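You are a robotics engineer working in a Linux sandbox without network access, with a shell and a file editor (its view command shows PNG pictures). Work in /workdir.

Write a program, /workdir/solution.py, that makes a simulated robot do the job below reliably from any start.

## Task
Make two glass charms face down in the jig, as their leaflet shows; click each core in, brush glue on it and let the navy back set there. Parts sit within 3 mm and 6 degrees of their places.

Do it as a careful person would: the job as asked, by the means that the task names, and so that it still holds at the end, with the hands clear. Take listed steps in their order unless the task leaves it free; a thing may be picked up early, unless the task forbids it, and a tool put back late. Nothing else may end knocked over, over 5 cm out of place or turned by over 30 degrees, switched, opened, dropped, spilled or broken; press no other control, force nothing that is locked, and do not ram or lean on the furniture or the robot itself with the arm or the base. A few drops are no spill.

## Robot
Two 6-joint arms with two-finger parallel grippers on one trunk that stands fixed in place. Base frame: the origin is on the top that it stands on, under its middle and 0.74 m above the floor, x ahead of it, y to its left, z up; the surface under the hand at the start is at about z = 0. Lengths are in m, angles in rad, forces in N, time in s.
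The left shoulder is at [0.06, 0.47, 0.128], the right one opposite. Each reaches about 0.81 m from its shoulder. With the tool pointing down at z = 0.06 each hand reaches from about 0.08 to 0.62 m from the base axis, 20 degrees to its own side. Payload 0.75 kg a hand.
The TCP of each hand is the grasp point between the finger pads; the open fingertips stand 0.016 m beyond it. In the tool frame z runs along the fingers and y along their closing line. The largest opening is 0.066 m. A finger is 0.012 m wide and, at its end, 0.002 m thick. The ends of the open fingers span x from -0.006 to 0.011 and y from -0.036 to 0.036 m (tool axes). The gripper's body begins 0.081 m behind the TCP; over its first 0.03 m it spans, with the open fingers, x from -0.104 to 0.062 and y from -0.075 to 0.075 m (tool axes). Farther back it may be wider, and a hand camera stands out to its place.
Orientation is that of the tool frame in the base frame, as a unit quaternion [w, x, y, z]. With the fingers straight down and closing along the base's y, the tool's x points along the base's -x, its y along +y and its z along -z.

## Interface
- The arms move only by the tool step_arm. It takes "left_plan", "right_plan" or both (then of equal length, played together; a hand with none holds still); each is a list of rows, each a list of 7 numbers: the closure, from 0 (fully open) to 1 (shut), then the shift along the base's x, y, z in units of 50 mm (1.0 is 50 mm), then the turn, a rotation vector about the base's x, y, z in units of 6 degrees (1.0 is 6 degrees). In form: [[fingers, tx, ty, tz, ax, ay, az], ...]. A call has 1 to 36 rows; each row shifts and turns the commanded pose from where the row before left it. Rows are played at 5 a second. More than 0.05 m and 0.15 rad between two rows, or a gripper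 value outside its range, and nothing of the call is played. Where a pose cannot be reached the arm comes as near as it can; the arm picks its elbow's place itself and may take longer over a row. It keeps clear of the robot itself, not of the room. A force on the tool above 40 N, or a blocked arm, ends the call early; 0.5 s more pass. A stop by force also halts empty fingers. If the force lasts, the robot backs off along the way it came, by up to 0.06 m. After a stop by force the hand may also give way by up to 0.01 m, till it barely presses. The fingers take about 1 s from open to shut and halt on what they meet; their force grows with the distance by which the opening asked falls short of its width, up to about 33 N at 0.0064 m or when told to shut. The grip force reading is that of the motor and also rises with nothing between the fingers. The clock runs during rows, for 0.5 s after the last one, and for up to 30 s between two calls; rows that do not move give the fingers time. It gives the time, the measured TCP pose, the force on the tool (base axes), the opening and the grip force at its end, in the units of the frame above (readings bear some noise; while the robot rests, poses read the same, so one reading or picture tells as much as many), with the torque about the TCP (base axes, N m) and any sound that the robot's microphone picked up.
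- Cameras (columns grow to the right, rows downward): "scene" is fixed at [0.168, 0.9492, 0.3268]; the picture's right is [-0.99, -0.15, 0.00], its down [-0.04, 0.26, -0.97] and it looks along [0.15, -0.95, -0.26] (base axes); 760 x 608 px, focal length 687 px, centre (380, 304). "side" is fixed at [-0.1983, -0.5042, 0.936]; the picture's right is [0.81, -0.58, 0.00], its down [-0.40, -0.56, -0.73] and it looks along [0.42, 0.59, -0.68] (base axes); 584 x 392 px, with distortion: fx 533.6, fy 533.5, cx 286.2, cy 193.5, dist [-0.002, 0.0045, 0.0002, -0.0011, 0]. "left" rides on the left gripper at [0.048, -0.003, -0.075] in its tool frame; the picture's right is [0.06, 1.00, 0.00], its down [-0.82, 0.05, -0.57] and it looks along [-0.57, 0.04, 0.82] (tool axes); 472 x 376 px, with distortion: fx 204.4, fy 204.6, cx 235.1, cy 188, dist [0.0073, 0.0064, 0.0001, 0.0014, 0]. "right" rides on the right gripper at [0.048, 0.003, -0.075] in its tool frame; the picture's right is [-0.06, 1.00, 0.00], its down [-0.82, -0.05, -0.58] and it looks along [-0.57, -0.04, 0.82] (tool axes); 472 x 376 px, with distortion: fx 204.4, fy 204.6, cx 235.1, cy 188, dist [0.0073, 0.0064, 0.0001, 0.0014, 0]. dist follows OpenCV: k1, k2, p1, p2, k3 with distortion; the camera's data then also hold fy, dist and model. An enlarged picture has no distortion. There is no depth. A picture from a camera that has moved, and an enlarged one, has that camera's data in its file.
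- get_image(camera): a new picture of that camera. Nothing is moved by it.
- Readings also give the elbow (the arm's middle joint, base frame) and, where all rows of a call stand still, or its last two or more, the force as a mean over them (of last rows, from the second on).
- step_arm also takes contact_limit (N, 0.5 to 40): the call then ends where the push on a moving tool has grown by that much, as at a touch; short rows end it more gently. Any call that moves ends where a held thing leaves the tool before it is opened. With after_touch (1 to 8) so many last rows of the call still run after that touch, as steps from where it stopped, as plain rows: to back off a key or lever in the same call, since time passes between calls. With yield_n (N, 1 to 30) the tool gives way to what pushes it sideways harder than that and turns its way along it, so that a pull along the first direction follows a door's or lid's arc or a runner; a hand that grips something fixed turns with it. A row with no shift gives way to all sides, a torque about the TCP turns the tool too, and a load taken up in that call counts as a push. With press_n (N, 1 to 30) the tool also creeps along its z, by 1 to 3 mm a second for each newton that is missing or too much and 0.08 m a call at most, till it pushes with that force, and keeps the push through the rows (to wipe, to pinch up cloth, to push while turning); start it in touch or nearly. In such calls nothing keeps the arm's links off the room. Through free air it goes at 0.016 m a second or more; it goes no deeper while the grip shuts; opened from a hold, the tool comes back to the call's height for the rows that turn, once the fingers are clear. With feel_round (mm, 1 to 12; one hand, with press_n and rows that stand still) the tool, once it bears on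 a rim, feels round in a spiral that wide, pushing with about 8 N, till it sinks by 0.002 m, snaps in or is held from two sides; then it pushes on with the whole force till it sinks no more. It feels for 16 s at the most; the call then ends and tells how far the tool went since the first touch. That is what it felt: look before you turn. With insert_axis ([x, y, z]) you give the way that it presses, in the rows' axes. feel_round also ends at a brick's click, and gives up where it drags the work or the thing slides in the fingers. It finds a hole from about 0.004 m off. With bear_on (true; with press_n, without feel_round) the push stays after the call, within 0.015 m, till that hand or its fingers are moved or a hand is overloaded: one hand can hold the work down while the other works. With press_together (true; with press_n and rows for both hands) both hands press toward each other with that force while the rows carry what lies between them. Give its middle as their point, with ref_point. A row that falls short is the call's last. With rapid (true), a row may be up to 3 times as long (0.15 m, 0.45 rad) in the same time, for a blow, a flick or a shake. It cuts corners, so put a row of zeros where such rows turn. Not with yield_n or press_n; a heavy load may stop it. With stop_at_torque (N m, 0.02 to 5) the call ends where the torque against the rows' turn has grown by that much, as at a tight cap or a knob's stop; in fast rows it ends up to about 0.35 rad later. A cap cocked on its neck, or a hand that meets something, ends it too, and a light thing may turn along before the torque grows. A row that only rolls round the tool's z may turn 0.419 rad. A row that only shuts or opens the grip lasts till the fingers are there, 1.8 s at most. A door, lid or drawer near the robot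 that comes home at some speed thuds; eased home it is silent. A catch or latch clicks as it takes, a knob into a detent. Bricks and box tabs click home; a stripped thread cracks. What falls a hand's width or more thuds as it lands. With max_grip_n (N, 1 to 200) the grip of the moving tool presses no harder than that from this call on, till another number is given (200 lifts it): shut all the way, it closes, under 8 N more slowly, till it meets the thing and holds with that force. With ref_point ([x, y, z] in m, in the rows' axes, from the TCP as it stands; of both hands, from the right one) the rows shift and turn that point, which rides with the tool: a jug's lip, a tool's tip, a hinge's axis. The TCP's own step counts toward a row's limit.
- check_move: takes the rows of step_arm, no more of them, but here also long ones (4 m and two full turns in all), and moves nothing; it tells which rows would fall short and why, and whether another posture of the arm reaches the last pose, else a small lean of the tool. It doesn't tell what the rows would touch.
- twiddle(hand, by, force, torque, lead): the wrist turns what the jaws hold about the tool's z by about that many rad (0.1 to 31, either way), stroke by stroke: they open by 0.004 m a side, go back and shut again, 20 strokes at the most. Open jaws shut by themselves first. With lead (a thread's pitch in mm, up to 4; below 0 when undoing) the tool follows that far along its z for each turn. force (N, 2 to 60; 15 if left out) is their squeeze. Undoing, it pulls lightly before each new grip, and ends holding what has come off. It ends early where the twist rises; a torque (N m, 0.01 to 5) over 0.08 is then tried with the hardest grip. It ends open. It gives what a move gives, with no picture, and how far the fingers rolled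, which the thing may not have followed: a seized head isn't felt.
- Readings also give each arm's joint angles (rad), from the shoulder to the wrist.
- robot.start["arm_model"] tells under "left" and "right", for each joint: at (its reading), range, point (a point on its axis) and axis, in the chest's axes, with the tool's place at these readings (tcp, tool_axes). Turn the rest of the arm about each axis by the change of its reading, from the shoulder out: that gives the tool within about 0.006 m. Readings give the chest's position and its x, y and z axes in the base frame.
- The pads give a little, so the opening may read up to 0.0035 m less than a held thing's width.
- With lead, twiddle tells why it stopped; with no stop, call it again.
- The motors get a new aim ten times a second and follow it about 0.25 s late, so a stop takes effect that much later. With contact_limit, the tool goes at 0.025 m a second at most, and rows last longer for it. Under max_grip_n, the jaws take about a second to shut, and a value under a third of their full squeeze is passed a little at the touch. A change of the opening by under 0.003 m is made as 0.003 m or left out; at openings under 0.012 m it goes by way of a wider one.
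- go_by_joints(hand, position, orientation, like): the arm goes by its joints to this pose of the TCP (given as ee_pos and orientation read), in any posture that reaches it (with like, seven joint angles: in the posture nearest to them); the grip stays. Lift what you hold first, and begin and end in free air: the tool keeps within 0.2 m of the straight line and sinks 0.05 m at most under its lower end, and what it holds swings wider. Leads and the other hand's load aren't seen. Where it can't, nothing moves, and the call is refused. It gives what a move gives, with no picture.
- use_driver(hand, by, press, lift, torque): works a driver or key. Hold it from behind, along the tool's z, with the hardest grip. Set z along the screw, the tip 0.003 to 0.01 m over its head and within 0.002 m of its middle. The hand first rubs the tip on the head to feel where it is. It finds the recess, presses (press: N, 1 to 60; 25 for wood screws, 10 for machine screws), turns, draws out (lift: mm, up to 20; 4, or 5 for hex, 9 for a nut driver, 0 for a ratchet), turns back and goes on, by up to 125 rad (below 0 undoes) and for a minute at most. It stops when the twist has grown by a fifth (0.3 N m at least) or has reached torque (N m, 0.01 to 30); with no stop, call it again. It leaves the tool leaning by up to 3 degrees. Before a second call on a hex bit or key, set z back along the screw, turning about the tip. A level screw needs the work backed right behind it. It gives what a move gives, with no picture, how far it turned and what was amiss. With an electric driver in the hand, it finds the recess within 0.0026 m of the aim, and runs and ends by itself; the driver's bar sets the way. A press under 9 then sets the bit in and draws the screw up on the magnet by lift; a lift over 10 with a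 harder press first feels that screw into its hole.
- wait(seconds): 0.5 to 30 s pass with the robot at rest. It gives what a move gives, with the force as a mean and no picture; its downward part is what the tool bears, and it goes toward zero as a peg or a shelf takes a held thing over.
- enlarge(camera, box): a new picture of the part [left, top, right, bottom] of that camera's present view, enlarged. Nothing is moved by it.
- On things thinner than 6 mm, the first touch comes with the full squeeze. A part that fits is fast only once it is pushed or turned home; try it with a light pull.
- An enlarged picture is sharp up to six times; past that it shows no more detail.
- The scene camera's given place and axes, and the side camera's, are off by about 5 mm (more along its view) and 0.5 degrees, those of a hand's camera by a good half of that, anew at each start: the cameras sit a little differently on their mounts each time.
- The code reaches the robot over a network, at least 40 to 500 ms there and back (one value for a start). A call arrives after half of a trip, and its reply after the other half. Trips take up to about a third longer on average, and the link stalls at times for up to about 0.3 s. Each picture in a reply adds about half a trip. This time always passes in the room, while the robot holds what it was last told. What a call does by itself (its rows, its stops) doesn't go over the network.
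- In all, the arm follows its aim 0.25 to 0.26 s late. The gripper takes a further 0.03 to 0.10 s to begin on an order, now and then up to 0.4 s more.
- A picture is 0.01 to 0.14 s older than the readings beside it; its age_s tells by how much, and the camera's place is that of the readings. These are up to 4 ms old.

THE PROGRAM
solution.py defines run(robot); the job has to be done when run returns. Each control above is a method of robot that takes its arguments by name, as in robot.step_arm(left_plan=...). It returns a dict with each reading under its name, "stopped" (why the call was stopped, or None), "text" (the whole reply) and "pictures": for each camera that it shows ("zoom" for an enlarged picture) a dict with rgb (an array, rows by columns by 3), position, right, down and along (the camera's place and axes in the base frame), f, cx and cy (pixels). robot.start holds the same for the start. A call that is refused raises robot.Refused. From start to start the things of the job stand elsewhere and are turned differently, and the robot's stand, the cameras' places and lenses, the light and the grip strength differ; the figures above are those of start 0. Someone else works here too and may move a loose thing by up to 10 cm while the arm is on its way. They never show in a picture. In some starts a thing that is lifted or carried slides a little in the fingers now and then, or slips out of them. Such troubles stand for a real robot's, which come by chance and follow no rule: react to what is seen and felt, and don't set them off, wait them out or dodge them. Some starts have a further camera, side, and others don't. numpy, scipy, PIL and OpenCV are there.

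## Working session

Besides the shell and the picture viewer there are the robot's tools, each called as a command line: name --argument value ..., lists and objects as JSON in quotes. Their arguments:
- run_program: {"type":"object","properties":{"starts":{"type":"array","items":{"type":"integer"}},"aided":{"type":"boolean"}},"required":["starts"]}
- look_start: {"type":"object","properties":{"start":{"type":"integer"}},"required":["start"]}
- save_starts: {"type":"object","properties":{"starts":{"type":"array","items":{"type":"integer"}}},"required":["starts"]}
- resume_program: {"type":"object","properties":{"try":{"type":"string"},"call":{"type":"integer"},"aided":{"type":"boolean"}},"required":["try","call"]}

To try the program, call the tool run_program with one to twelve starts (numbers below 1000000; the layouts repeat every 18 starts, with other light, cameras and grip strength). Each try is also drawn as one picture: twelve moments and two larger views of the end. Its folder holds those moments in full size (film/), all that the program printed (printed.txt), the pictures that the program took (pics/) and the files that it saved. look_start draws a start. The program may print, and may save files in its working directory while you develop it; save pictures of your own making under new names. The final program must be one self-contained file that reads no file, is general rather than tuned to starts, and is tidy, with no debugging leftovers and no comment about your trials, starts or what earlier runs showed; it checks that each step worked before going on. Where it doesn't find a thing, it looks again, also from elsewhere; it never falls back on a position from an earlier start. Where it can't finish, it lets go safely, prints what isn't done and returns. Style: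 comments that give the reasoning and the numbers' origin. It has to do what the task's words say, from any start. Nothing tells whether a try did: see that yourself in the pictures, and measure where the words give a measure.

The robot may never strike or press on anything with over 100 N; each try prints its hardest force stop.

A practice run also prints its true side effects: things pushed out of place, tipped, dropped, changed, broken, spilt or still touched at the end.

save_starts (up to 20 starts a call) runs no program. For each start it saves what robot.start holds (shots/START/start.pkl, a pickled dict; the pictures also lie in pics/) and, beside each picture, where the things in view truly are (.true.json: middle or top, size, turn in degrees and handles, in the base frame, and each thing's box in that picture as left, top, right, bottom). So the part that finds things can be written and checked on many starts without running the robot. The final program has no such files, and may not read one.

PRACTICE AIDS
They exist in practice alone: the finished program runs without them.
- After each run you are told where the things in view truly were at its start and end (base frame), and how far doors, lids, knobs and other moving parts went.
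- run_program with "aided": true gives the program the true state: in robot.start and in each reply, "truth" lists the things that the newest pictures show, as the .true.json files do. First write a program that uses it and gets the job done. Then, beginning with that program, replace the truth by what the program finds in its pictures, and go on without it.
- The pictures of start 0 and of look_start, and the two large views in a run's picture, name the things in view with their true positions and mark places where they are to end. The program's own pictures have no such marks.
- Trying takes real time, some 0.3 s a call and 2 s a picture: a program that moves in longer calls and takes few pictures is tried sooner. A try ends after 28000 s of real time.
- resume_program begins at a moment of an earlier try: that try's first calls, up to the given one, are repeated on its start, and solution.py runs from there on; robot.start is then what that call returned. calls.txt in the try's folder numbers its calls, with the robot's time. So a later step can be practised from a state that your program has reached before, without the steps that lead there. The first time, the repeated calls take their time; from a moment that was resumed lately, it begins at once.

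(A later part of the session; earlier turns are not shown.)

View /workdir/view/a.png

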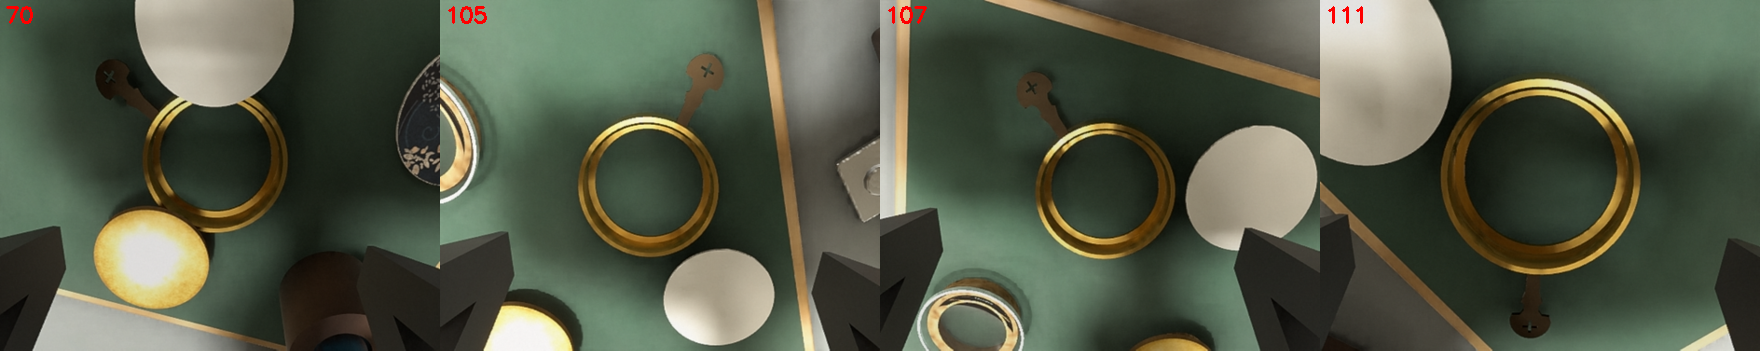

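```bash
cd /workdir && ls && wc -l src/*.py && cat mk.sh && cat src/10_core.py
```

```text
__pycache__
exp
mk.sh
pics
runs
shots
solution.py
src
src_bak1
src_bak2
src_old
start0
tools
view
  378 src/10_core.py
  224 src/20_shapes.py
  219 src/30_find.py
  171 src/40_arm.py
  117 src/50_room.py
  323 src/60_bench.py
  570 src/70_job.py
    4 src/80_run.py
 2006 total
#!/bin/bash
# usage: mk.sh exp/file.py   -> solution.py = src + dev wrapper + experiment
cd /workdir; cat src/[1-8]*.py tools/dev.py "$@" > solution.py; python -m py_compile solution.py && echo built
import cv2
import numpy as np
from scipy.ndimage import distance_transform_edt, gaussian_filter1d, maximum_filter1d, uniform_filter1d
from scipy.spatial.transform import Rotation

MM = 0.001
DEG = np.pi / 180
X, Y, Z = np.eye(3)


# ---------------------------------------------------------------- geometry

def unit(v):
    v = np.asarray(v, float)
    return v / np.linalg.norm(v, axis=-1, keepdims=True)


def wrap(angle):
    return (angle + np.pi) % (2 * np.pi) - np.pi


def turn(vector):
    """The rotation matrix of a rotation vector."""
    return cv2.Rodrigues(np.array(vector, float))[0]


def turn_between(first, second):
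    """The rotation vector, in base axes, that takes one orientation to another."""
    return Rotation.from_matrix(second @ first.T).as_rotvec()


class Pose:
    """A frame: the orientation R and the origin p. `a @ b` chains frames or maps points."""

    def __init__(self, R=np.eye(3), p=(0, 0, 0)):
        self.R, self.p = R, np.array(p, float)

    def __matmul__(self, other):
        if isinstance(other, Pose):
            return Pose(self.R @ other.R, self.R @ other.p + self.p)
        return np.asarray(other) @ self.R.T + self.p

    def inverse(self):
        return Pose(self.R.T, -self.R.T @ self.p)

    def shifted(self, by):
        return Pose(self.R, self.p + by)

    def nudged(self, x):
        """Shifted by x[:3] and turned about its own origin by x[3:], both in base axes."""
        return Pose(turn(x[3:]) @ self.R, self.p + x[:3])

    @property
    def yaw(self):
        return np.arctan2(self.R[1, 0], self.R[0, 0])

    @property
    def slant(self):
        return np.arccos(np.clip(self.R[2, 2], -1, 1))


def flat(x, y, z, yaw=0.0):
    return Pose(turn(Z * yaw), (x, y, z))


def pointing(yaw, lean):
    """The tool's orientation: fingers down, leaning by `lean` toward the heading `yaw`.

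    The closing line stays level, and the hand camera is on the side opposite to `yaw`.
    """
    return turn(Z * yaw) @ turn(-Y * lean) @ np.diag([-1.0, 1, -1])


def least_squares(misfit, sigma, softness, start=None, rounds=5):
    """Gauss-Newton with a prior of width `sigma` about zero.

    Misfits beyond `softness` count less and less (Cauchy), as they are mostly wrong matches.
    """
    sigma = np.asarray(sigma, float)
    x = np.zeros(len(sigma)) if start is None else start / sigma
    for _ in range(rounds):
        r = misfit(x * sigma)
        J = np.stack([misfit((x + 1e-3 * e) * sigma) - r for e in np.eye(len(x))], 1) / 1e-3
        step = np.zeros(len(x))
        for _ in range(3):
            w = 1 / (1 + ((r + J @ step) / softness) ** 2) / softness ** 2
            H = J.T @ (w[:, None] * J) + np.eye(len(x))
            step = -np.linalg.solve(H, J.T @ (w * r) + x)
        x = x + step
    return x * sigma


class Chain:
    """The six joints of an arm, from robot.start["arm_model"]."""

    def __init__(self, start, hand):
        model, chest = start["arm_model"][hand], np.array(start["chest position"])
        ranges = np.array(model["range"])
        self.used = ranges[:, 1] > ranges[:, 0]
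        self.low, self.high = ranges[self.used].T
        self.at = np.array(model["at"])[self.used]
        self.points = np.array(model["point"])[self.used] + chest
        self.axes = unit(np.array(model["axis"])[self.used])
        self.tool = Pose(Rotation.from_matrix(np.array(model["tool_axes"]).T).as_matrix(),
                         model["tcp"] + chest)

    def links(self, q):
        """The tool's pose, and each joint's axis and point, at the angles q."""
        frame, axes, points = Pose(), [], []
        for axis, point, angle in zip(self.axes, self.points, q - self.at):
            axes.append(frame.R @ axis)
            points.append(frame @ point)
            R = turn(axis * angle)
            frame = frame @ Pose(R, point - R @ point)
        return frame @ self.tool, np.array(axes), np.array(points)

    def forward(self, q):
        return self.links(q)[0]

    def inverse(self, goal, q):
        """The angles near q that put the tool at `goal`, or None if there are none."""
        q = np.array(q, float)
        for _ in range(40):
            tool, axes, points = self.links(q)
            error = np.r_[goal.p - tool.p, turn_between(tool.R, goal.R)]
            if np.abs(error).max() < 1e-6:
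                return q
            J = np.vstack([np.cross(axes, tool.p - points).T, axes.T])
            step = np.linalg.solve(J.T @ J + 1e-6 * np.eye(6), J.T @ error)
            q += step / max(1, np.abs(step).max() / 0.3)
        return None

    def refined(self, tool, q):
        """Read angles are rounded more coarsely than the read pose; this makes them agree."""
        finer = self.inverse(tool, q)
        return q if finer is None else finer


class Model:
    """Where the hand and its camera truly are when the motors read certain angles.

    The readings are wrong by a constant angle at each joint, the arm's foot isn't quite level
    and the camera sits a little off its mount. `errors` holds the camera's shift and turn (6),
    the angles of joints 2 to 6 and the foot's tilt (2). An error of joint 1 would turn
    everything alike, so it doesn't matter.
    """
    # The robot's description gives about 3 mm and 0.3 degrees for the camera, and up to
    # 6 degrees for the hand; most of that arises in the three light wrist joints.
    SPREAD = np.r_[[3 * MM] * 3, [0.4 * DEG] * 3, [0.4 * DEG] * 2, [3 * DEG] * 3, [0.5 * DEG] * 2]

    def __init__(self, start):
        self.chain = Chain(start, "left")
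        self.given_mount = self.chain.tool.inverse() @ given_pose(start["pictures"]["left"])
        self.set(np.zeros(len(self.SPREAD)))

    def set(self, errors):
        pivot, tilt = self.chain.points[0], turn([*errors[11:13], 0])
        self.mount = self.given_mount.nudged(errors[:6])
        self.offsets = np.r_[0, errors[6:11]]
        self.foot = Pose(tilt, pivot - tilt @ pivot)

    def hand(self, q):
        return self.foot @ self.chain.forward(q + self.offsets)

    def camera(self, q):
        return self.hand(q) @ self.mount


def given_pose(picture):
    axes = np.array([picture["right"], picture["down"], picture["along"]]).T
    return Pose(Rotation.from_matrix(axes).as_matrix(), picture["position"])


# ---------------------------------------------------------------- pictures

class View:
    """One picture of the hand camera, with the joint angles and the opening it was taken at."""

    def __init__(self, picture, model, q, gap):
        self.model, self.gap, self.f = model, gap, picture["f"]
        # The given centre counts from the picture's corner, arrays from the first pixel's middle.
        self.centre = np.array([picture["cx"], picture["cy"]]) - 0.5
        rgb = np.asarray(picture["rgb"])
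        if "dist" in picture:
            lens = np.array([[self.f, 0, self.centre[0]], [0, self.f, self.centre[1]], [0, 0, 1]])
            given = lens.copy()
            given[1, 1] = picture["fy"]
            rgb = cv2.undistort(rgb, given, np.array(picture["dist"], float), None, lens)
        self.rgb = cv2.GaussianBlur(rgb.astype(np.float32), (0, 0), 0.9)
        self.size = np.array(rgb.shape[1::-1])
        self.q = model.chain.refined(given_pose(picture) @ model.given_mount.inverse(), q)

    @property
    def camera(self):
        return self.model.camera(self.q)

    @property
    def hand(self):
        return self.model.hand(self.q)

    def pixels(self, camera, points):
        local = (points - camera.p) @ camera.R
        return self.centre + self.f * local[..., :2] / np.maximum(local[..., 2:], 5 * MM)

    def sample(self, uv):
        uv = uv.astype(np.float32)
        return cv2.remap(self.rgb, uv[..., 0], uv[..., 1], cv2.INTER_CUBIC,
                         borderMode=cv2.BORDER_REPLICATE).clip(0, 255)

    def inside(self, uv, margin=8):
        return ((uv > margin) & (uv < self.size - 1 - margin)).all(-1)

    def free(self, uv, margin=1.5 * MM):
        """Which of these pixels lie in the picture and are not behind a finger."""
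        free = self.inside(uv)
        for side in (-1, 1):
            corners = self.pixels(self.model.mount, finger_corners(side, self.gap))
            # The finger fills the angle that its three outline edges enclose.
            middle, hidden = (corners[0] + corners[3]) / 2, True
            for a, b in zip(corners[:-1], corners[1:]):
                across = unit([b[1] - a[1], a[0] - b[0]])
                across *= np.sign((middle - a) @ across)
                hidden = hidden & ((uv - a) @ across > -margin * self.f / 0.1)
            free &= ~hidden
        return free


class Outline:
    """Points on the edges of a thing, in its own frame.

    Each has the edge's direction, a direction across it, and the change of log colour
    expected when crossing that way (zero for any change). Such ratios don't depend on
    exposure or colour cast.
    """

    def __init__(self, points, along, across, change):
        self.columns = [np.broadcast_to(np.array(c, float), np.shape(points))
                        for c in (points, along, across, change)]
        self.points, self.along, self.across, self.change = self.columns

    def __add__(self, other):
        return Outline(*map(np.concatenate, zip(self.columns, other.columns)))

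    def __getitem__(self, chosen):
        return Outline(*(column[chosen] for column in self.columns))

    def __len__(self):
        return len(self.points)

    def placed(self, pose):
        return Outline(pose @ self.points, self.along @ pose.R.T, self.across @ pose.R.T, self.change)

    def facing(self, eye):
        """How much the wall under each point faces the eye, from -1 to 1."""
        return (unit(eye - self.points) * self.across).sum(1)


def spokes(count):
    angles = np.arange(count) * 2 * np.pi / count
    return np.stack([np.cos(angles), np.sin(angles), 0 * angles], 1)


def circle(radius, z, change, count=72):
    out = spokes(count)
    return Outline(radius * out + z * Z, np.cross(Z, out), out, change)


def segment(a, b, across, change, count):
    share = np.linspace(0.1, 0.9, count)[:, None]
    return Outline(a + share * (b - a), unit(b - a), across, change)


class Matches:
    """For each point of an outline, the edge that a picture shows within `reach` pixels."""
    FAINT = 0.045     # a relative change of colour that mere grain can make

    def __init__(self, view, camera, outline, reach, masked=True):
        uv = view.pixels(camera, outline.points)
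        seen = view.free(uv) if masked else view.inside(uv)
        if seen.sum() < 6:
            raise Unseen()
        outline, uv = outline[seen], uv[seen]
        along = unit(view.pixels(camera, outline.points + 1e-4 * outline.along) - uv)
        normals = along[:, ::-1] * [1, -1]
        across = view.pixels(camera, outline.points + 1e-4 * outline.across) - uv
        normals *= np.where((normals * across).sum(1) < 0, -1, 1)[:, None]
        steps = np.arange(-reach - 1.5, reach + 1.6, 0.5)
        line = uv[:, None] + steps[:, None] * normals[:, None]
        # Averaging along the edge takes out the grain.
        colours = sum(view.sample(line + k * along[:, None]) for k in (-1.5, 0, 1.5)) / 3
        level = uniform_filter1d(colours, 17, axis=1, mode="nearest")[:, 2:-2] + 10
        change = (colours[:, 4:] - colours[:, :-4]) / level
        length = np.linalg.norm(outline.change, axis=1)[:, None]
        score = np.where(length > 0, (change * outline.change[:, None]).sum(2) / (length + 1e-9),
                         0.6 * np.linalg.norm(change, axis=2))
        steps = steps[2:-2]
        peak = (score[:, 1:-1] >= score[:, :-2]) & (score[:, 1:-1] >= score[:, 2:])
        weighed = score[:, 1:-1] * peak * np.exp(-0.5 * (steps[1:-1] / reach) ** 2)
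        k, rows = weighed.argmax(1) + 1, np.arange(len(uv))
        before, best, after = (score[rows, k + i] for i in (-1, 0, 1))
        self.found = weighed.max(1) > self.FAINT
        self.shift = self.found * (steps[k] + 0.25 * (before - after) / np.minimum(before - 2 * best + after, -1e-9))
        self.view, self.points, self.uv, self.normals = view, outline.points, uv, normals
        self.steps, self.profile = steps, score.clip(0)

    def moved(self, camera):
        """How many pixels the points move across their edges with another pose of the camera."""
        return ((self.view.pixels(camera, self.points) - self.uv) * self.normals).sum(1)

    def misfit(self, camera):
        return (self.moved(camera) - self.shift) * self.found

    def votes(self, moved, blur, contrast):
        """For each row of point shifts, the sum of the edge strengths that they land on."""
        profile = maximum_filter1d(np.tanh(self.profile / contrast), 1 + 2 * int(blur), axis=1)
        profile = np.pad(gaussian_filter1d(profile, blur, axis=1), ((0, 0), (1, 1)))
        at = np.clip(np.round((moved - self.steps[0]) * 2).astype(int) + 1, 0, profile.shape[1] - 1)
        return profile[np.arange(len(profile)), at].sum(1)


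class Unseen(Exception):
    """Too little of an outline lies in a picture."""


def spread(across, up, tilt, yaw=0.0):
    """How far off a guess may be: mm sideways and up, degrees of tilt and of turn."""
    return np.array([across * MM, across * MM, up * MM, tilt * DEG, tilt * DEG, yaw * DEG]) + 1e-6


class Fit:
    """The pose near `guess` at which a thing's outline lies on the edges in the views.

    `outline` gives the edges that are sharp from an eye's place. Many trial poses vote first,
    so that a pattern or a neighbour's edge can't lead astray; least squares then finish.
    `support` is the share of the outline that has an edge at the end. Edges of more than
    `contrast` count alike.
    """
    TRIALS = np.random.default_rng(0).normal(size=(2500, 6))

    def __init__(self, views, outline, guess, doubt, axes=np.eye(3), contrast=0.2):
        self.cameras, self.pose, self.support, self.matches = [v.camera for v in views], guess, 0.0, []
        self.views, self.outline, self.contrast = views, outline, contrast
        basis = np.kron(np.eye(2), axes) * doubt
        self.posed = lambda x: guess.nudged(basis @ x)
        try:
            x = self.vote(self.vote(self.vote(np.zeros(6), 1), 0.35), 0.12)
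            for reach in (4, 2.5):
                self.match(x, reach)
                x = least_squares(self.misfit, np.ones(6), reach / 4, x, 2)
        except Unseen:
            return
        self.pose = self.posed(x)
        self.on_edge = np.concatenate([m.found for m in self.matches]) & (np.abs(self.misfit(x)) < 1.2)
        self.support = self.on_edge.mean()

    def eyes(self, x):
        back = self.posed(x).inverse()
        return [back @ camera for camera in self.cameras]

    def match(self, x, reach):
        self.matches = [Matches(view, eye, self.outline(eye.p), reach) for view, eye in zip(self.views, self.eyes(x))]

    def misfit(self, x):
        return np.concatenate([m.misfit(eye) for m, eye in zip(self.matches, self.eyes(x))])

    def vote(self, x, width):
        def slopes():
            ahead = [self.eyes(x + 0.01 * e) for e in np.eye(6)]
            return [np.stack([m.moved(eyes[i]) for eyes in ahead]) / 0.01 for i, m in enumerate(self.matches)]
        self.match(x, 1)
        scatter = width * max(np.linalg.norm(s, axis=0).max() for s in slopes())
        if scatter < 0.7:
            return x
        self.match(x, np.ceil(2.5 * scatter) + 1)
        trials = width * self.TRIALS
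        votes = sum(m.votes(trials @ s, max(scatter / 4, 1), self.contrast) for m, s in zip(self.matches, slopes()))
        votes /= sum(len(m.points) for m in self.matches)
        return x + trials[np.argmax(votes - 0.008 * ((x + trials) ** 2).sum(1))]
```

```bash
cd /workdir && cat src/20_shapes.py src/30_find.py
```

```text
# ---------------------------------------------------------------- shapes
# Lengths are measured from pictures of the things, in mm.

LIGHTER = np.ones(3)

# A finger's inner face in the tool frame, y counted outward from half the opening: a point
# 25 mm up its back, the two corners of its tip, and a point 25 mm up its front.
FINGER = np.array([[13.4, 13.0, -10.1], [8.6, -0.1, 14.9], [-1.35, -0.1, 15.05], [-10.25, 2.3, -9.95]]) * MM
FINGER_END = 1.8 * MM    # thickness of the tip
PAD_CORNER, PAD_WIDTH = np.array([9.3, 0, 15.8]) * MM, 11 * MM    # the corner on the camera's side
FINGERTIPS = PAD_CORNER - PAD_WIDTH / 2 * X                       # the middle of their ends

NEST_Y = 40 * MM         # the nests' middles along the jig
NEST_TOP = 20 * MM
BOARD_TOP = 8 * MM
BOARD_BORDER, TABLE_BORDER = 4.6 * MM, 6.6 * MM     # the wood round a board's mat and round the grey top


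def finger_corners(side, gap):
    return (FINGER + Y * gap / 2) * [1, side, 1]


def grip_point(lean, height):
    """The middle of the pads at this height over their lowest corner, in the tool frame."""
    back = min(height / max(np.sin(abs(lean)), 1e-6), PAD_WIDTH) / 2
    up = (height - back * np.sin(abs(lean))) / np.cos(lean)
    return PAD_CORNER - [back if lean >= 0 else PAD_WIDTH - back, 0, up]


def finger_points(gap):
    """Points on the fingers' last 25 mm, in the tool frame."""
    half = gap / 2 / MM
    rings = [(15.8, -1.7, 9.5, 2), (11, -3.5, 10, 4.2), (5, -5.5, 11, 7), (-10, -10.5, 13.5, 13)]
    return np.array([(x, side * (half + y), z) for z, front, back, thick in rings for side in (-1, 1)
                     for x in np.linspace(front, back, 4) for y in (0, thick)]) * MM


# The gripper's body (from the robot's description and pictures): the fingers' roots, the rail
# that they run on and, across that, the two camera brackets.
BODY_POINTS = np.array(
    [(x, y, -45) for x in (-20, 28) for y in np.linspace(-60, 60, 7)]
    + [(x, y, z) for x in np.linspace(-34, 36, 4) for y in np.linspace(-75, 75, 9) for z in (-81, -108, -135)]
    + [(x, y, -115) for x in (-20, 28) for y in (-105, 105)]
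    + [(x, y, z) for x in (-115, -95, -75, -55, 50, 65) for y in (-32, 0, 32) for z in (-81, -108, -135)]) * MM


def finger_outline(gap):
    edges = []
    for side in (-1, 1):
        back, near, far, front = finger_corners(side, gap)
        edges += [segment(near + side * FINGER_END * Y, back, X, LIGHTER, 16),
                  segment(near, far, -side * Y, LIGHTER, 12),
                  segment(far, front, -side * Y, LIGHTER, 16)]
    return sum(edges[1:], edges[0])


def jig_outline(eye, empty=True):
    """The jig's edges that turn away from the eye: there no wall or shadow lies beside them."""
    edges = []
    for side in (-1, 1):
        nest = Pose(p=side * NEST_Y * Y)
        rim = circle(29.8 * MM, 19.5 * MM, -LIGHTER, 90).placed(nest)
        edges.append(rim[rim.facing(eye) < -0.05])
        if empty:
            hole = circle(16.35 * MM, 20.4 * MM, LIGHTER, 60).placed(nest)
            edges.append(hole[hole.facing(eye) > 0.05])
    corners = np.array([[1, 1, 1], [-1, 1, 1], [-1, -1, 1], [1, -1, 1]]) * [39.9, 79.9, 11.0] * MM
    for a, b in zip(corners, np.roll(corners, -1, 0)):
        edge = segment(a, b, np.cross(unit(b - a), Z), [-0.1, 0.5, 0.8], 24)   # brown to grey
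        passing = edge.points + (eye - edge.points) * (NEST_TOP - a[2]) / (eye[2] - a[2])
        clear = np.hypot(passing[:, 0], np.abs(passing[:, 1]) - NEST_Y) > 32 * MM
        edges.append(edge[clear & (edge.facing(eye) < -0.03)])
    return sum(edges[1:], edges[0])


def board_outline(eye):
    """Where a board's green mat meets its wooden border."""
    corners = np.array([[1, 1, 1], [-1, 1, 1], [-1, -1, 1], [1, -1, 1]]) * [103, 65.3, 8] * MM
    edges = [segment(a, b, np.cross(unit(b - a), Z), [1, 0.6, 0.3], 20)
             for a, b in zip(corners, np.roll(corners, -1, 0))]
    return sum(edges[1:], edges[0])


def ledge_outline(border):
    """Where the redder border of a board or of the table begins, to both sides of a disc."""
    left, right = (segment(np.array([border, side * 22 * MM, 0]), np.array([border, side * 42 * MM, 0]), -X, [1, 0, -1], 20)
                   for side in (-1, 1))
    return lambda eye: left + right


BEZEL_RADIUS, BEZEL_HEIGHT, BEZEL_MOUTH, BEZEL_LIP = np.array([21.5, 7.8, 20.12, 17.2]) * MM
TAB_TOP = 7.3 * MM
PINS = 24.3 * MM * spokes(8)[1::2]     # around each nest; they leave a bezel 0.8 mm of play


def passing(points, eye, z):
    """How far from the z axis the lines of sight to these points cross the height z."""
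    at = points + (eye - points) * (z - points[:, 2:]) / (eye[2] - points[:, 2:])
    return np.hypot(at[:, 0], at[:, 1])


def rim_outline(eye):
    """Both edges of a bezel's top. Polished brass is bright or dark as the light falls."""
    return circle(BEZEL_RADIUS, BEZEL_HEIGHT, 0, 96) + circle(BEZEL_MOUTH, BEZEL_HEIGHT, 0, 96)


class Part:
    """A kind of round part. Its frame is in the middle of its wall's foot.

    `seat` is the frame's height over the nest when the part is in place, and `stand` its place
    on the left board; the right board is the mirror image. `to_brass` is the change of colour
    from its face to the bezel around it.
    """
    dome, contrast = 0.0, 0.2
    force = 4                 # a card buckles under a hard grip

    def __init__(self, name, radius, height, seat, stand=(0, 0, 0), to_brass=0):
        self.name, self.radius, self.height, self.seat = name, radius * MM, height * MM, seat * MM
        self.stand, self.face = np.array(stand) * MM, circle(self.radius, self.height, to_brass, 96)
        self.points = self.radius * spokes(24) + self.height * Z

    def place(self, side):
        return self.stand * [1, side, 1]

    def outline(self, eye):
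        """The far half of the top edge and the near half of the foot."""
        top, foot = circle(self.radius, self.height, 0), circle(self.radius, 0, 0)
        return top[top.facing(eye) < 0] + foot[foot.facing(eye) > 0]

    def in_bezel(self, pose):
        """Its outline in a bezel's frame, less what the bezel's wall hides."""
        face = self.face.placed(pose)
        return lambda eye: face[(face.points[:, 2] > BEZEL_HEIGHT)
                                | (passing(face.points, eye, BEZEL_HEIGHT) < BEZEL_MOUTH - 0.3 * MM)]


class Bezel(Part):
    """The brass ring. Its x axis runs along its tab."""
    force = 12

    def __init__(self):
        super().__init__("bezel", BEZEL_RADIUS / MM, BEZEL_HEIGHT / MM, 0)
        tab = np.array([(27, 0), (33, -5), (33, 5), (38, -4), (38, 4), (40.5, 0)]) * MM
        self.points = np.vstack([self.points, np.c_[tab, [TAB_TOP] * len(tab)]])

    def outline(self, eye):
        foot, lip = circle(BEZEL_RADIUS, 0, 0), circle(BEZEL_LIP, 1.2 * MM, 0)
        return (rim_outline(eye) + foot[passing(foot.points, eye, BEZEL_HEIGHT) > BEZEL_RADIUS + 0.5 * MM]
                + lip[passing(lip.points, eye, BEZEL_HEIGHT) < BEZEL_MOUTH - 0.5 * MM])


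class Glass(Part):
    """Clear but for a pale ring at its rim; its dome hangs under its frame."""
    dome, contrast = 5 * MM, 0.06

    def __init__(self):
        super().__init__("glass", 19, 2, 1.3, (-75, 35, 19))
        # Against the brass the ring looks 0.2 mm wider than it does in the open.
        self.face = circle(19.2 * MM, self.height, (0.1, -0.2, -1), 96) + circle(18.1 * MM, self.height, (0, 0.4, 1), 96)

    def outline(self, eye):
        return super().outline(eye) + circle(17.9 * MM, self.height, 0)


class Back(Part):
    """Its sharpest edge is where the navy print ends, just inside the pale cut edge."""

    def __init__(self):
        super().__init__("back", 19, 1, 8, (77, -35, 18))
        self.face = circle(18.75 * MM, self.height, LIGHTER, 96)

    def outline(self, eye):
        return self.face


BEZEL, GLASS, BACK = Bezel(), Glass(), Back()
PICTURE = Part("picture", 19, 1, 3.5, (5, -35, 18), (-0.3, -0.6, -1))
CORE = Part("core", 18.9, 3, 6, (5, 35, 18), (-1, -1, -0.6))      # it sinks by 1 mm when it clicks
DISCS = [GLASS, PICTURE, CORE, BACK]

# The brush and its holder share a frame while it stands there: on the table under their middle.
BRUSH_ON_BOARD = Pose(p=np.array([71, -35, 0]) * MM)
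SAMPLE_ON_BOARD = Pose(p=np.array([74, 38, 0]) * MM)     # a finished charm, at the same place on the left
BRUSH_GRIP = 70 * MM
BRUSH_RADIUS, BRUSH_TIP, BRUSH_TOP, HOLDER_RADIUS, HOLDER_TOP = np.array([8, 14, 122, 17, 44]) * MM


def flanks(eye, low, high):
    """The two straight edges of an upright cylinder or cone; its ends are (radius, height)."""
    angle, half = np.arctan2(eye[1], eye[0]), np.arccos(low[0] / np.hypot(eye[0], eye[1]))
    left, right = (segment(low[0] * out + low[1] * Z, high[0] * out + high[1] * Z, out, 0, 24)
                   for out in (turn(Z * (angle + half)) @ X, turn(Z * (angle - half)) @ X))
    return left + right


def band(eye, radius, z, change):
    """The near half of a ring at which an upright cylinder changes colour, going up."""
    ring = circle(radius, z, change, 48)
    ring = ring[ring.facing(eye) > 0.3]
    return Outline(ring.points, ring.along, Z, change)


def holder_outline(eye):
    foot, top = circle(HOLDER_RADIUS, 8 * MM, [-0.2, 1, 0.8]), circle(HOLDER_RADIUS, HOLDER_TOP, 0)
    sight = unit((top.points - eye)[:, :2])
    beside_brush = np.abs(sight[:, 0] * eye[1] - sight[:, 1] * eye[0]) > BRUSH_RADIUS + 1.5 * MM
    return (foot[foot.facing(eye) > 0] + top[beside_brush | (top.facing(eye) > 0)]
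            + flanks(eye, (HOLDER_RADIUS, 8 * MM), (HOLDER_RADIUS, HOLDER_TOP)))


def standing_brush_outline(eye):
    """The blue handle with its pale label."""
    return (flanks(eye, (8.1 * MM, HOLDER_TOP), (8.1 * MM, BRUSH_TOP))
            + band(eye, 8.15 * MM, 62.1 * MM, [1, 0.6, 0.3]))


def held_brush_outline(eye):
    """Below the fingers: the label's end, the blue handle, the golden ferrule and the grey bristles."""
    bristles, ferrule, neck, shoulder, label = np.array(
        [[3.35, 18.2], [3.45, 25.1], [4.5, 38.1], [7.95, 41.5], [8.05, 62.1]]) * MM
    return (flanks(eye, bristles, ferrule) + flanks(eye, ferrule, neck) + flanks(eye, shoulder, label)
            + band(eye, *ferrule, [0.2, 0, -1]) + band(eye, *neck, [-1, -0.3, 0.7]) + band(eye, *label, [1, 0.6, 0.3]))


# ---------------------------------------------------------------- finding things

# Tones (see `tones`) against the grey table's.
GREY, BROWN, CORK, GREEN = (0, 0, 0), (-0.5, 0.25, 0.15), (0, 0.25, 0.4), (-0.4, -0.2, 0.15)
WHITE, WOOD, BEECH, BRASS = (0.6, 0, 0), (0.1, 0.15, 0.3), (0.1, 0.25, 0.45), (-0.4, 0.2, 0.5)
DISC_TONES = {GLASS: (-0.35, 0, 0.15), PICTURE: WHITE, CORE: (0.45, 0.07, 0.27), BACK: (-0.15, 0, -0.03)}
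# And those of the top layer in a bezel, against the nest's cork.
TONES_IN_BEZEL = {GLASS: (-0.25, -0.18, -0.4), PICTURE: (0.7, -0.24, -0.41), CORE: (0.6, -0.18, -0.21),
                  BACK: (-0.2, -0.24, -0.49)}


def tones(rgb):
    """Log brightness, redness and yellowness: light and colour cast only add to these."""
    r, g, b = np.moveaxis(np.log(np.asarray(rgb, np.float32) + 8), -1, 0)
    return np.stack([(r + g + b) / 3, r - g, g - b], -1)


class Map:
    """What the views show of the level plane at height z, seen from straight above."""

    def __init__(self, views, z, low, high, step):
        self.low, self.step = np.array(low[:2], float), step
        xs, ys = (np.arange(a, b, step) for a, b in zip(low[:2], high[:2]))
        self.points = np.stack(np.meshgrid(xs, ys, [z], indexing="ij"), -1)[:, :, 0]
        total, weights = 0, 0
        for view in views:
            camera = view.camera
            uv, ray = view.pixels(camera, self.points), camera.p - self.points
            free = view.free(uv) & (ray @ camera.R[:, 2] < 0)
            if not free.any():
                continue
            seen = tones(view.sample(uv))
            # Near and steep views show the plane best.
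            weight = free * (ray[..., 2] ** 3 / (ray ** 2).sum(-1) ** 2) ** 4
            seen[..., 0] -= np.median(seen[free][:, 0])   # each picture has its own exposure
            total, weights = total + seen * weight[..., None], weights + weight
        weights = weights + np.zeros(self.points.shape[:2])
        self.seen = weights > 0
        self.tones = (total / np.maximum(weights, 1e-30)[..., None] + np.zeros(3)).astype(np.float32)
        if self.seen.any():
            self.tones[~self.seen] = np.median(self.tones[self.seen], 0)

    def match(self, drawing, radius, yaws, where=True):
        """The pose at which a drawing fits best, and their correlation there."""
        half = int(radius / self.step) + 1
        line = np.arange(-half, half + 1) * self.step
        grid = np.stack(np.meshgrid(line, line, [0], indexing="ij"), -1)[:, :, 0]
        # Shadows change the brightness, so the colours count more.
        weights = np.float32([0.4, 1, 1])
        image = cv2.copyMakeBorder(self.tones * weights, *[half] * 4, cv2.BORDER_REPLICATE)
        best = (None, -1)
        for yaw in yaws:
            local = grid @ turn(Z * yaw) / MM
            drawn = np.full(grid.shape, np.nan, np.float32)
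            for area, tone in drawing(local[..., 0], local[..., 1]):
                drawn[area] = tone
            mask = np.isfinite(drawn[..., 0]).astype(np.float32)
            drawn = np.nan_to_num(drawn - np.nanmean(drawn, (0, 1))) * weights
            sums = cv2.filter2D(np.dstack([image, (image ** 2).sum(-1)]), -1, mask)
            # A small floor under the variance keeps blank stretches from matching by chance.
            variance = sums[..., 3] - (sums[..., :3] ** 2).sum(-1) / mask.sum() + 0.002 * mask.sum()
            product = sum(cv2.filter2D(image[..., c], -1, drawn[..., c]) for c in range(3))
            score = (product / np.sqrt(variance * (drawn ** 2).sum()))[half:-half, half:-half]
            score = np.where(where & self.seen, score, -1)
            at = np.unravel_index(score.argmax(), score.shape)
            if score[at] > best[1]:
                best = (flat(*self.points[at][:2], 0, yaw), score[at])
        return best

    def rings(self, radius):
        """For each place, the share of a circle around it along which an edge runs."""
        slopes = np.gradient(self.tones * np.float32([0.6, 1, 1]), self.step / MM, axis=(0, 1))
        # Squared as complex numbers, slopes that rise and fall across the same line are alike.
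        edges = ((slopes[0] + 1j * slopes[1]) ** 2).sum(-1)
        edges *= cv2.erode(self.seen.astype(np.uint8), np.ones((3, 3))) / (np.abs(edges) + 0.03 ** 2)
        half = int((radius + 2 * MM) / self.step)
        line = np.arange(-half, half + 1) * self.step
        around = line[:, None] + 1j * line
        ring = np.exp(-0.5 * ((np.abs(around) - radius) / (0.7 * MM)) ** 2)
        kernel = ring * np.exp(2j * np.angle(around)) / ring.sum()
        return sum(cv2.filter2D(part(edges).astype(np.float32), -1, part(kernel).astype(np.float32),
                                borderType=cv2.BORDER_CONSTANT) for part in (np.real, np.imag))


def jig_drawing(x, y):
    nest = np.hypot(x, np.abs(y) - NEST_Y / MM)
    return [((np.abs(x) < 50) & (np.abs(y) < 80), GREY), ((np.abs(x) < 40) & (np.abs(y) < 80), BROWN),
            ((nest > 16.5) & (nest < 30), CORK)]


def board_drawing(side, lying):
    """A board (side 1: the left one) with those of its discs that still lie on it."""
    def drawing(x, y):
        areas = [((np.abs(x) < 113) & (np.abs(y) < 76), GREY), ((np.abs(x) < 107.5) & (np.abs(y) < 70), WOOD),
                 ((np.abs(x) < 102) & (np.abs(y) < 64.5), GREEN),
                 (np.hypot(x - 74, y - side * 38) < 30, np.nan)]      # the sample, or the brush
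        for disc, tone in DISC_TONES.items():
            place = disc.place(side) / MM
            away = np.hypot(x - place[0], y - place[1])
            areas += [(away < 24, np.nan)] + [(away < 17, tone)] * (disc in lying)
        return areas
    return drawing


def bezel_drawing(x, y):
    away = np.hypot(x, y)
    return [(away < 28, GREY), ((away > 17.25) & (away < 21.5), BRASS)]


def leaflet_drawing(x, y):
    """The foot of the leaflet, which is 0.42 m wide and leans away."""
    return [((np.abs(x) < 16) & (np.abs(y) < 200), GREY), ((x > 0) & (x < 16) & (np.abs(y) < 200), WHITE)]


def table_edge_drawing(x, y):
    """The top and its border, to both sides of where a disc may lie."""
    beside = (np.abs(y) > 25) & (np.abs(y) < 55) & (x > 2)
    return [(beside & (x < 22), GREY), (beside & (x < TABLE_BORDER / MM), BEECH)]


def tones_at(view, points):
    """The tones at these points, and which of them the view shows."""
    uv = view.pixels(view.camera, points)
    return tones(view.sample(uv.reshape(-1, uv.shape[-2], 2))).reshape(points.shape), view.free(uv)


def likeliest_turn(pose, score, within):
    """The pose turned by the degree that scores best within so many either way, and that score."""
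    score = np.where(np.abs((np.arange(360) + 180) % 360 - 180) <= within, score, -1)
    return pose @ Pose(turn(Z * score.argmax() * DEG)), score.max()


def find_tab(views, bezel, within):
    """The bezel's pose with x along its dark brown tab, and how clearly the tab stands out."""
    # Points down the middle of the stem and the head, and how far beside them the tab ends.
    reach, half = np.array([[23.5, 26, 28.5, 31, 34, 35, 38], [4, 4.5, 5, 5, 7, 7.5, 6.5]]) * MM
    local = np.stack([np.stack([reach, k * half + j * MM, 0 * reach + TAB_TOP], 1)
                      for k, j in ((-1, 0), (0, -1), (0, 1), (1, 0))])
    points = np.stack([bezel @ Pose(turn(Z * a * DEG)) @ local for a in range(360)])
    total, count = 0, 0
    for view in views:
        seen, free = tones_at(view, points)
        # The table and the jig are lighter than the tab, and the mat is greener.
        pale, free = seen @ [1, -1.5, 0], free.all(1)
        # It differs from both sides; the edge of a shadow or a board differs from one only.
        contrast = np.minimum(pale[:, 0], pale[:, 3]) - pale[:, 1:3].mean(1)
        total, count = total + (contrast.clip(0, 0.6) * free).sum(1), count + free.sum(1)
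    return likeliest_turn(bezel, gaussian_filter1d(total / np.maximum(count, 4), 2, mode="wrap"), within)


def read_print(view, back):
    """The light and dark of a back's flower print, on rings about its middle."""
    seen, free = tones_at(view, back @ (np.arange(5, 17)[:, None, None] * MM * spokes(360) + BACK.height * Z))
    rings = seen[..., 0] - gaussian_filter1d(seen[..., 0], 20, mode="wrap")    # less the shadows
    rings = gaussian_filter1d(rings * free, 1.5, mode="wrap")
    return rings / (np.linalg.norm(rings) + 1e-9)


def find_print(view, back, known, within):
    """The back's pose turned so that its print matches a known one, and their correlation."""
    score = np.fft.irfft((np.fft.rfft(read_print(view, back)) * np.fft.rfft(known).conj()).sum(0))
    return likeliest_turn(back, score, within)


def features(view, pose, height):
    radii = np.array([12, 14, 16, 17.3, 18.55])[:, None, None] * MM
    seen, free = tones_at(view, pose @ (radii * spokes(90) + height * Z))
    seen = seen[:, free.all(0)]
    grain = np.abs(np.diff(seen[:3, :, 0], axis=1)).mean()
    step = np.median(np.linalg.norm(seen[4] - seen[3], axis=1))
    return np.median(seen[1:3, :, 2]), np.median(seen[4, :, 2]), grain, step


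def fit_in_bezel(view, disc, bezel):
    """A disc's pose in or on a bezel, or None if it isn't there."""
    seat = Pose(p=disc.seat * Z)
    fit = Fit([view], disc.in_bezel(seat), bezel, spread(0.6 + (disc is BACK), 0, 0))
    note("fits", fit)  # dev
    pose, support, seated = fit.pose @ seat, fit.support, fit.support
    # Up to 6 mm off the middle it hangs with one edge on the rim; farther off it lies level across that.
    rise = max(BEZEL_HEIGHT + disc.dome / 3 - disc.seat, 0)
    for off, lift, slope, doubt in ((1.8, 0.5, 0.5, 0.4), (4, 0.8, 0.8, 1), (7.5, 1, 0, 1.3), (14, 1, 0, 2.5)):
        for high in spokes(12 if support < 0.9 or off < 2 else 0):
            hung = Pose(turn(np.cross(high, Z) * slope * rise / disc.radius), seat.p + lift * rise * Z + off * MM * high)
            fit = Fit([view], disc.in_bezel(hung), bezel, spread(doubt, 0.3, 0))
            on_rim = (bezel.inverse() @ fit.pose @ hung).p @ high > BEZEL_MOUTH - disc.radius
            if on_rim and fit.support > max(support, seated + 0.05):
                pose, support = fit.pose @ hung, fit.support
    print("   in bezel", round(seated, 2), round(support, 2))  # dev
    if disc is not GLASS:
        # The discs are all of a size, so it takes the colour to tell one from the one under it.
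        face, cork = (np.median(seen[free], 0) for seen, free in (
            tones_at(view, pose @ (np.array([6, 9, 12])[:, None, None] * MM * spokes(30) + disc.height * Z)),
            tones_at(view, bezel @ (np.array([25, 27])[:, None, None] * MM * spokes(60)))))
        own, under = (np.linalg.norm((face - cork - TONES_IN_BEZEL[d]) * [0.3, 1, 1])
                      for d in (disc, DISCS[DISCS.index(disc) - 1]))
        if under < own:
            return None
    # An empty bezel has rings that give the glass's outline a support of up to 0.55.
    return pose if support > 0.62 else None


def fit_resting(views, part, place):
    """The best fit of a part near a place, be it level or leaning on something."""
    # The table, a board, the jig's base, and its nests or a pedestal.
    levels = np.array([0, 8, 12, 19]) * MM
    guesses = [flat(*place[:2], level + part.dome * (level < 19 * MM)) for level in levels]
    guesses += [Pose(turn(axis * tilt), (*place[:2], level + part.radius * np.sin(tilt) + part.dome / 3))
                for tilt in (13 * DEG, 26 * DEG) for level in levels[:3] for axis in spokes(8)]
    best = None
    for guess in guesses:
        fit = Fit(views, part.outline, guess, spread(3, 1.5, 2.5))
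        if best is None or fit.support > best.support:
            best = fit
        if best.support > 0.88:
            break
    return Fit(views, part.outline, best.pose, spread(1, 1.5, 2))
```

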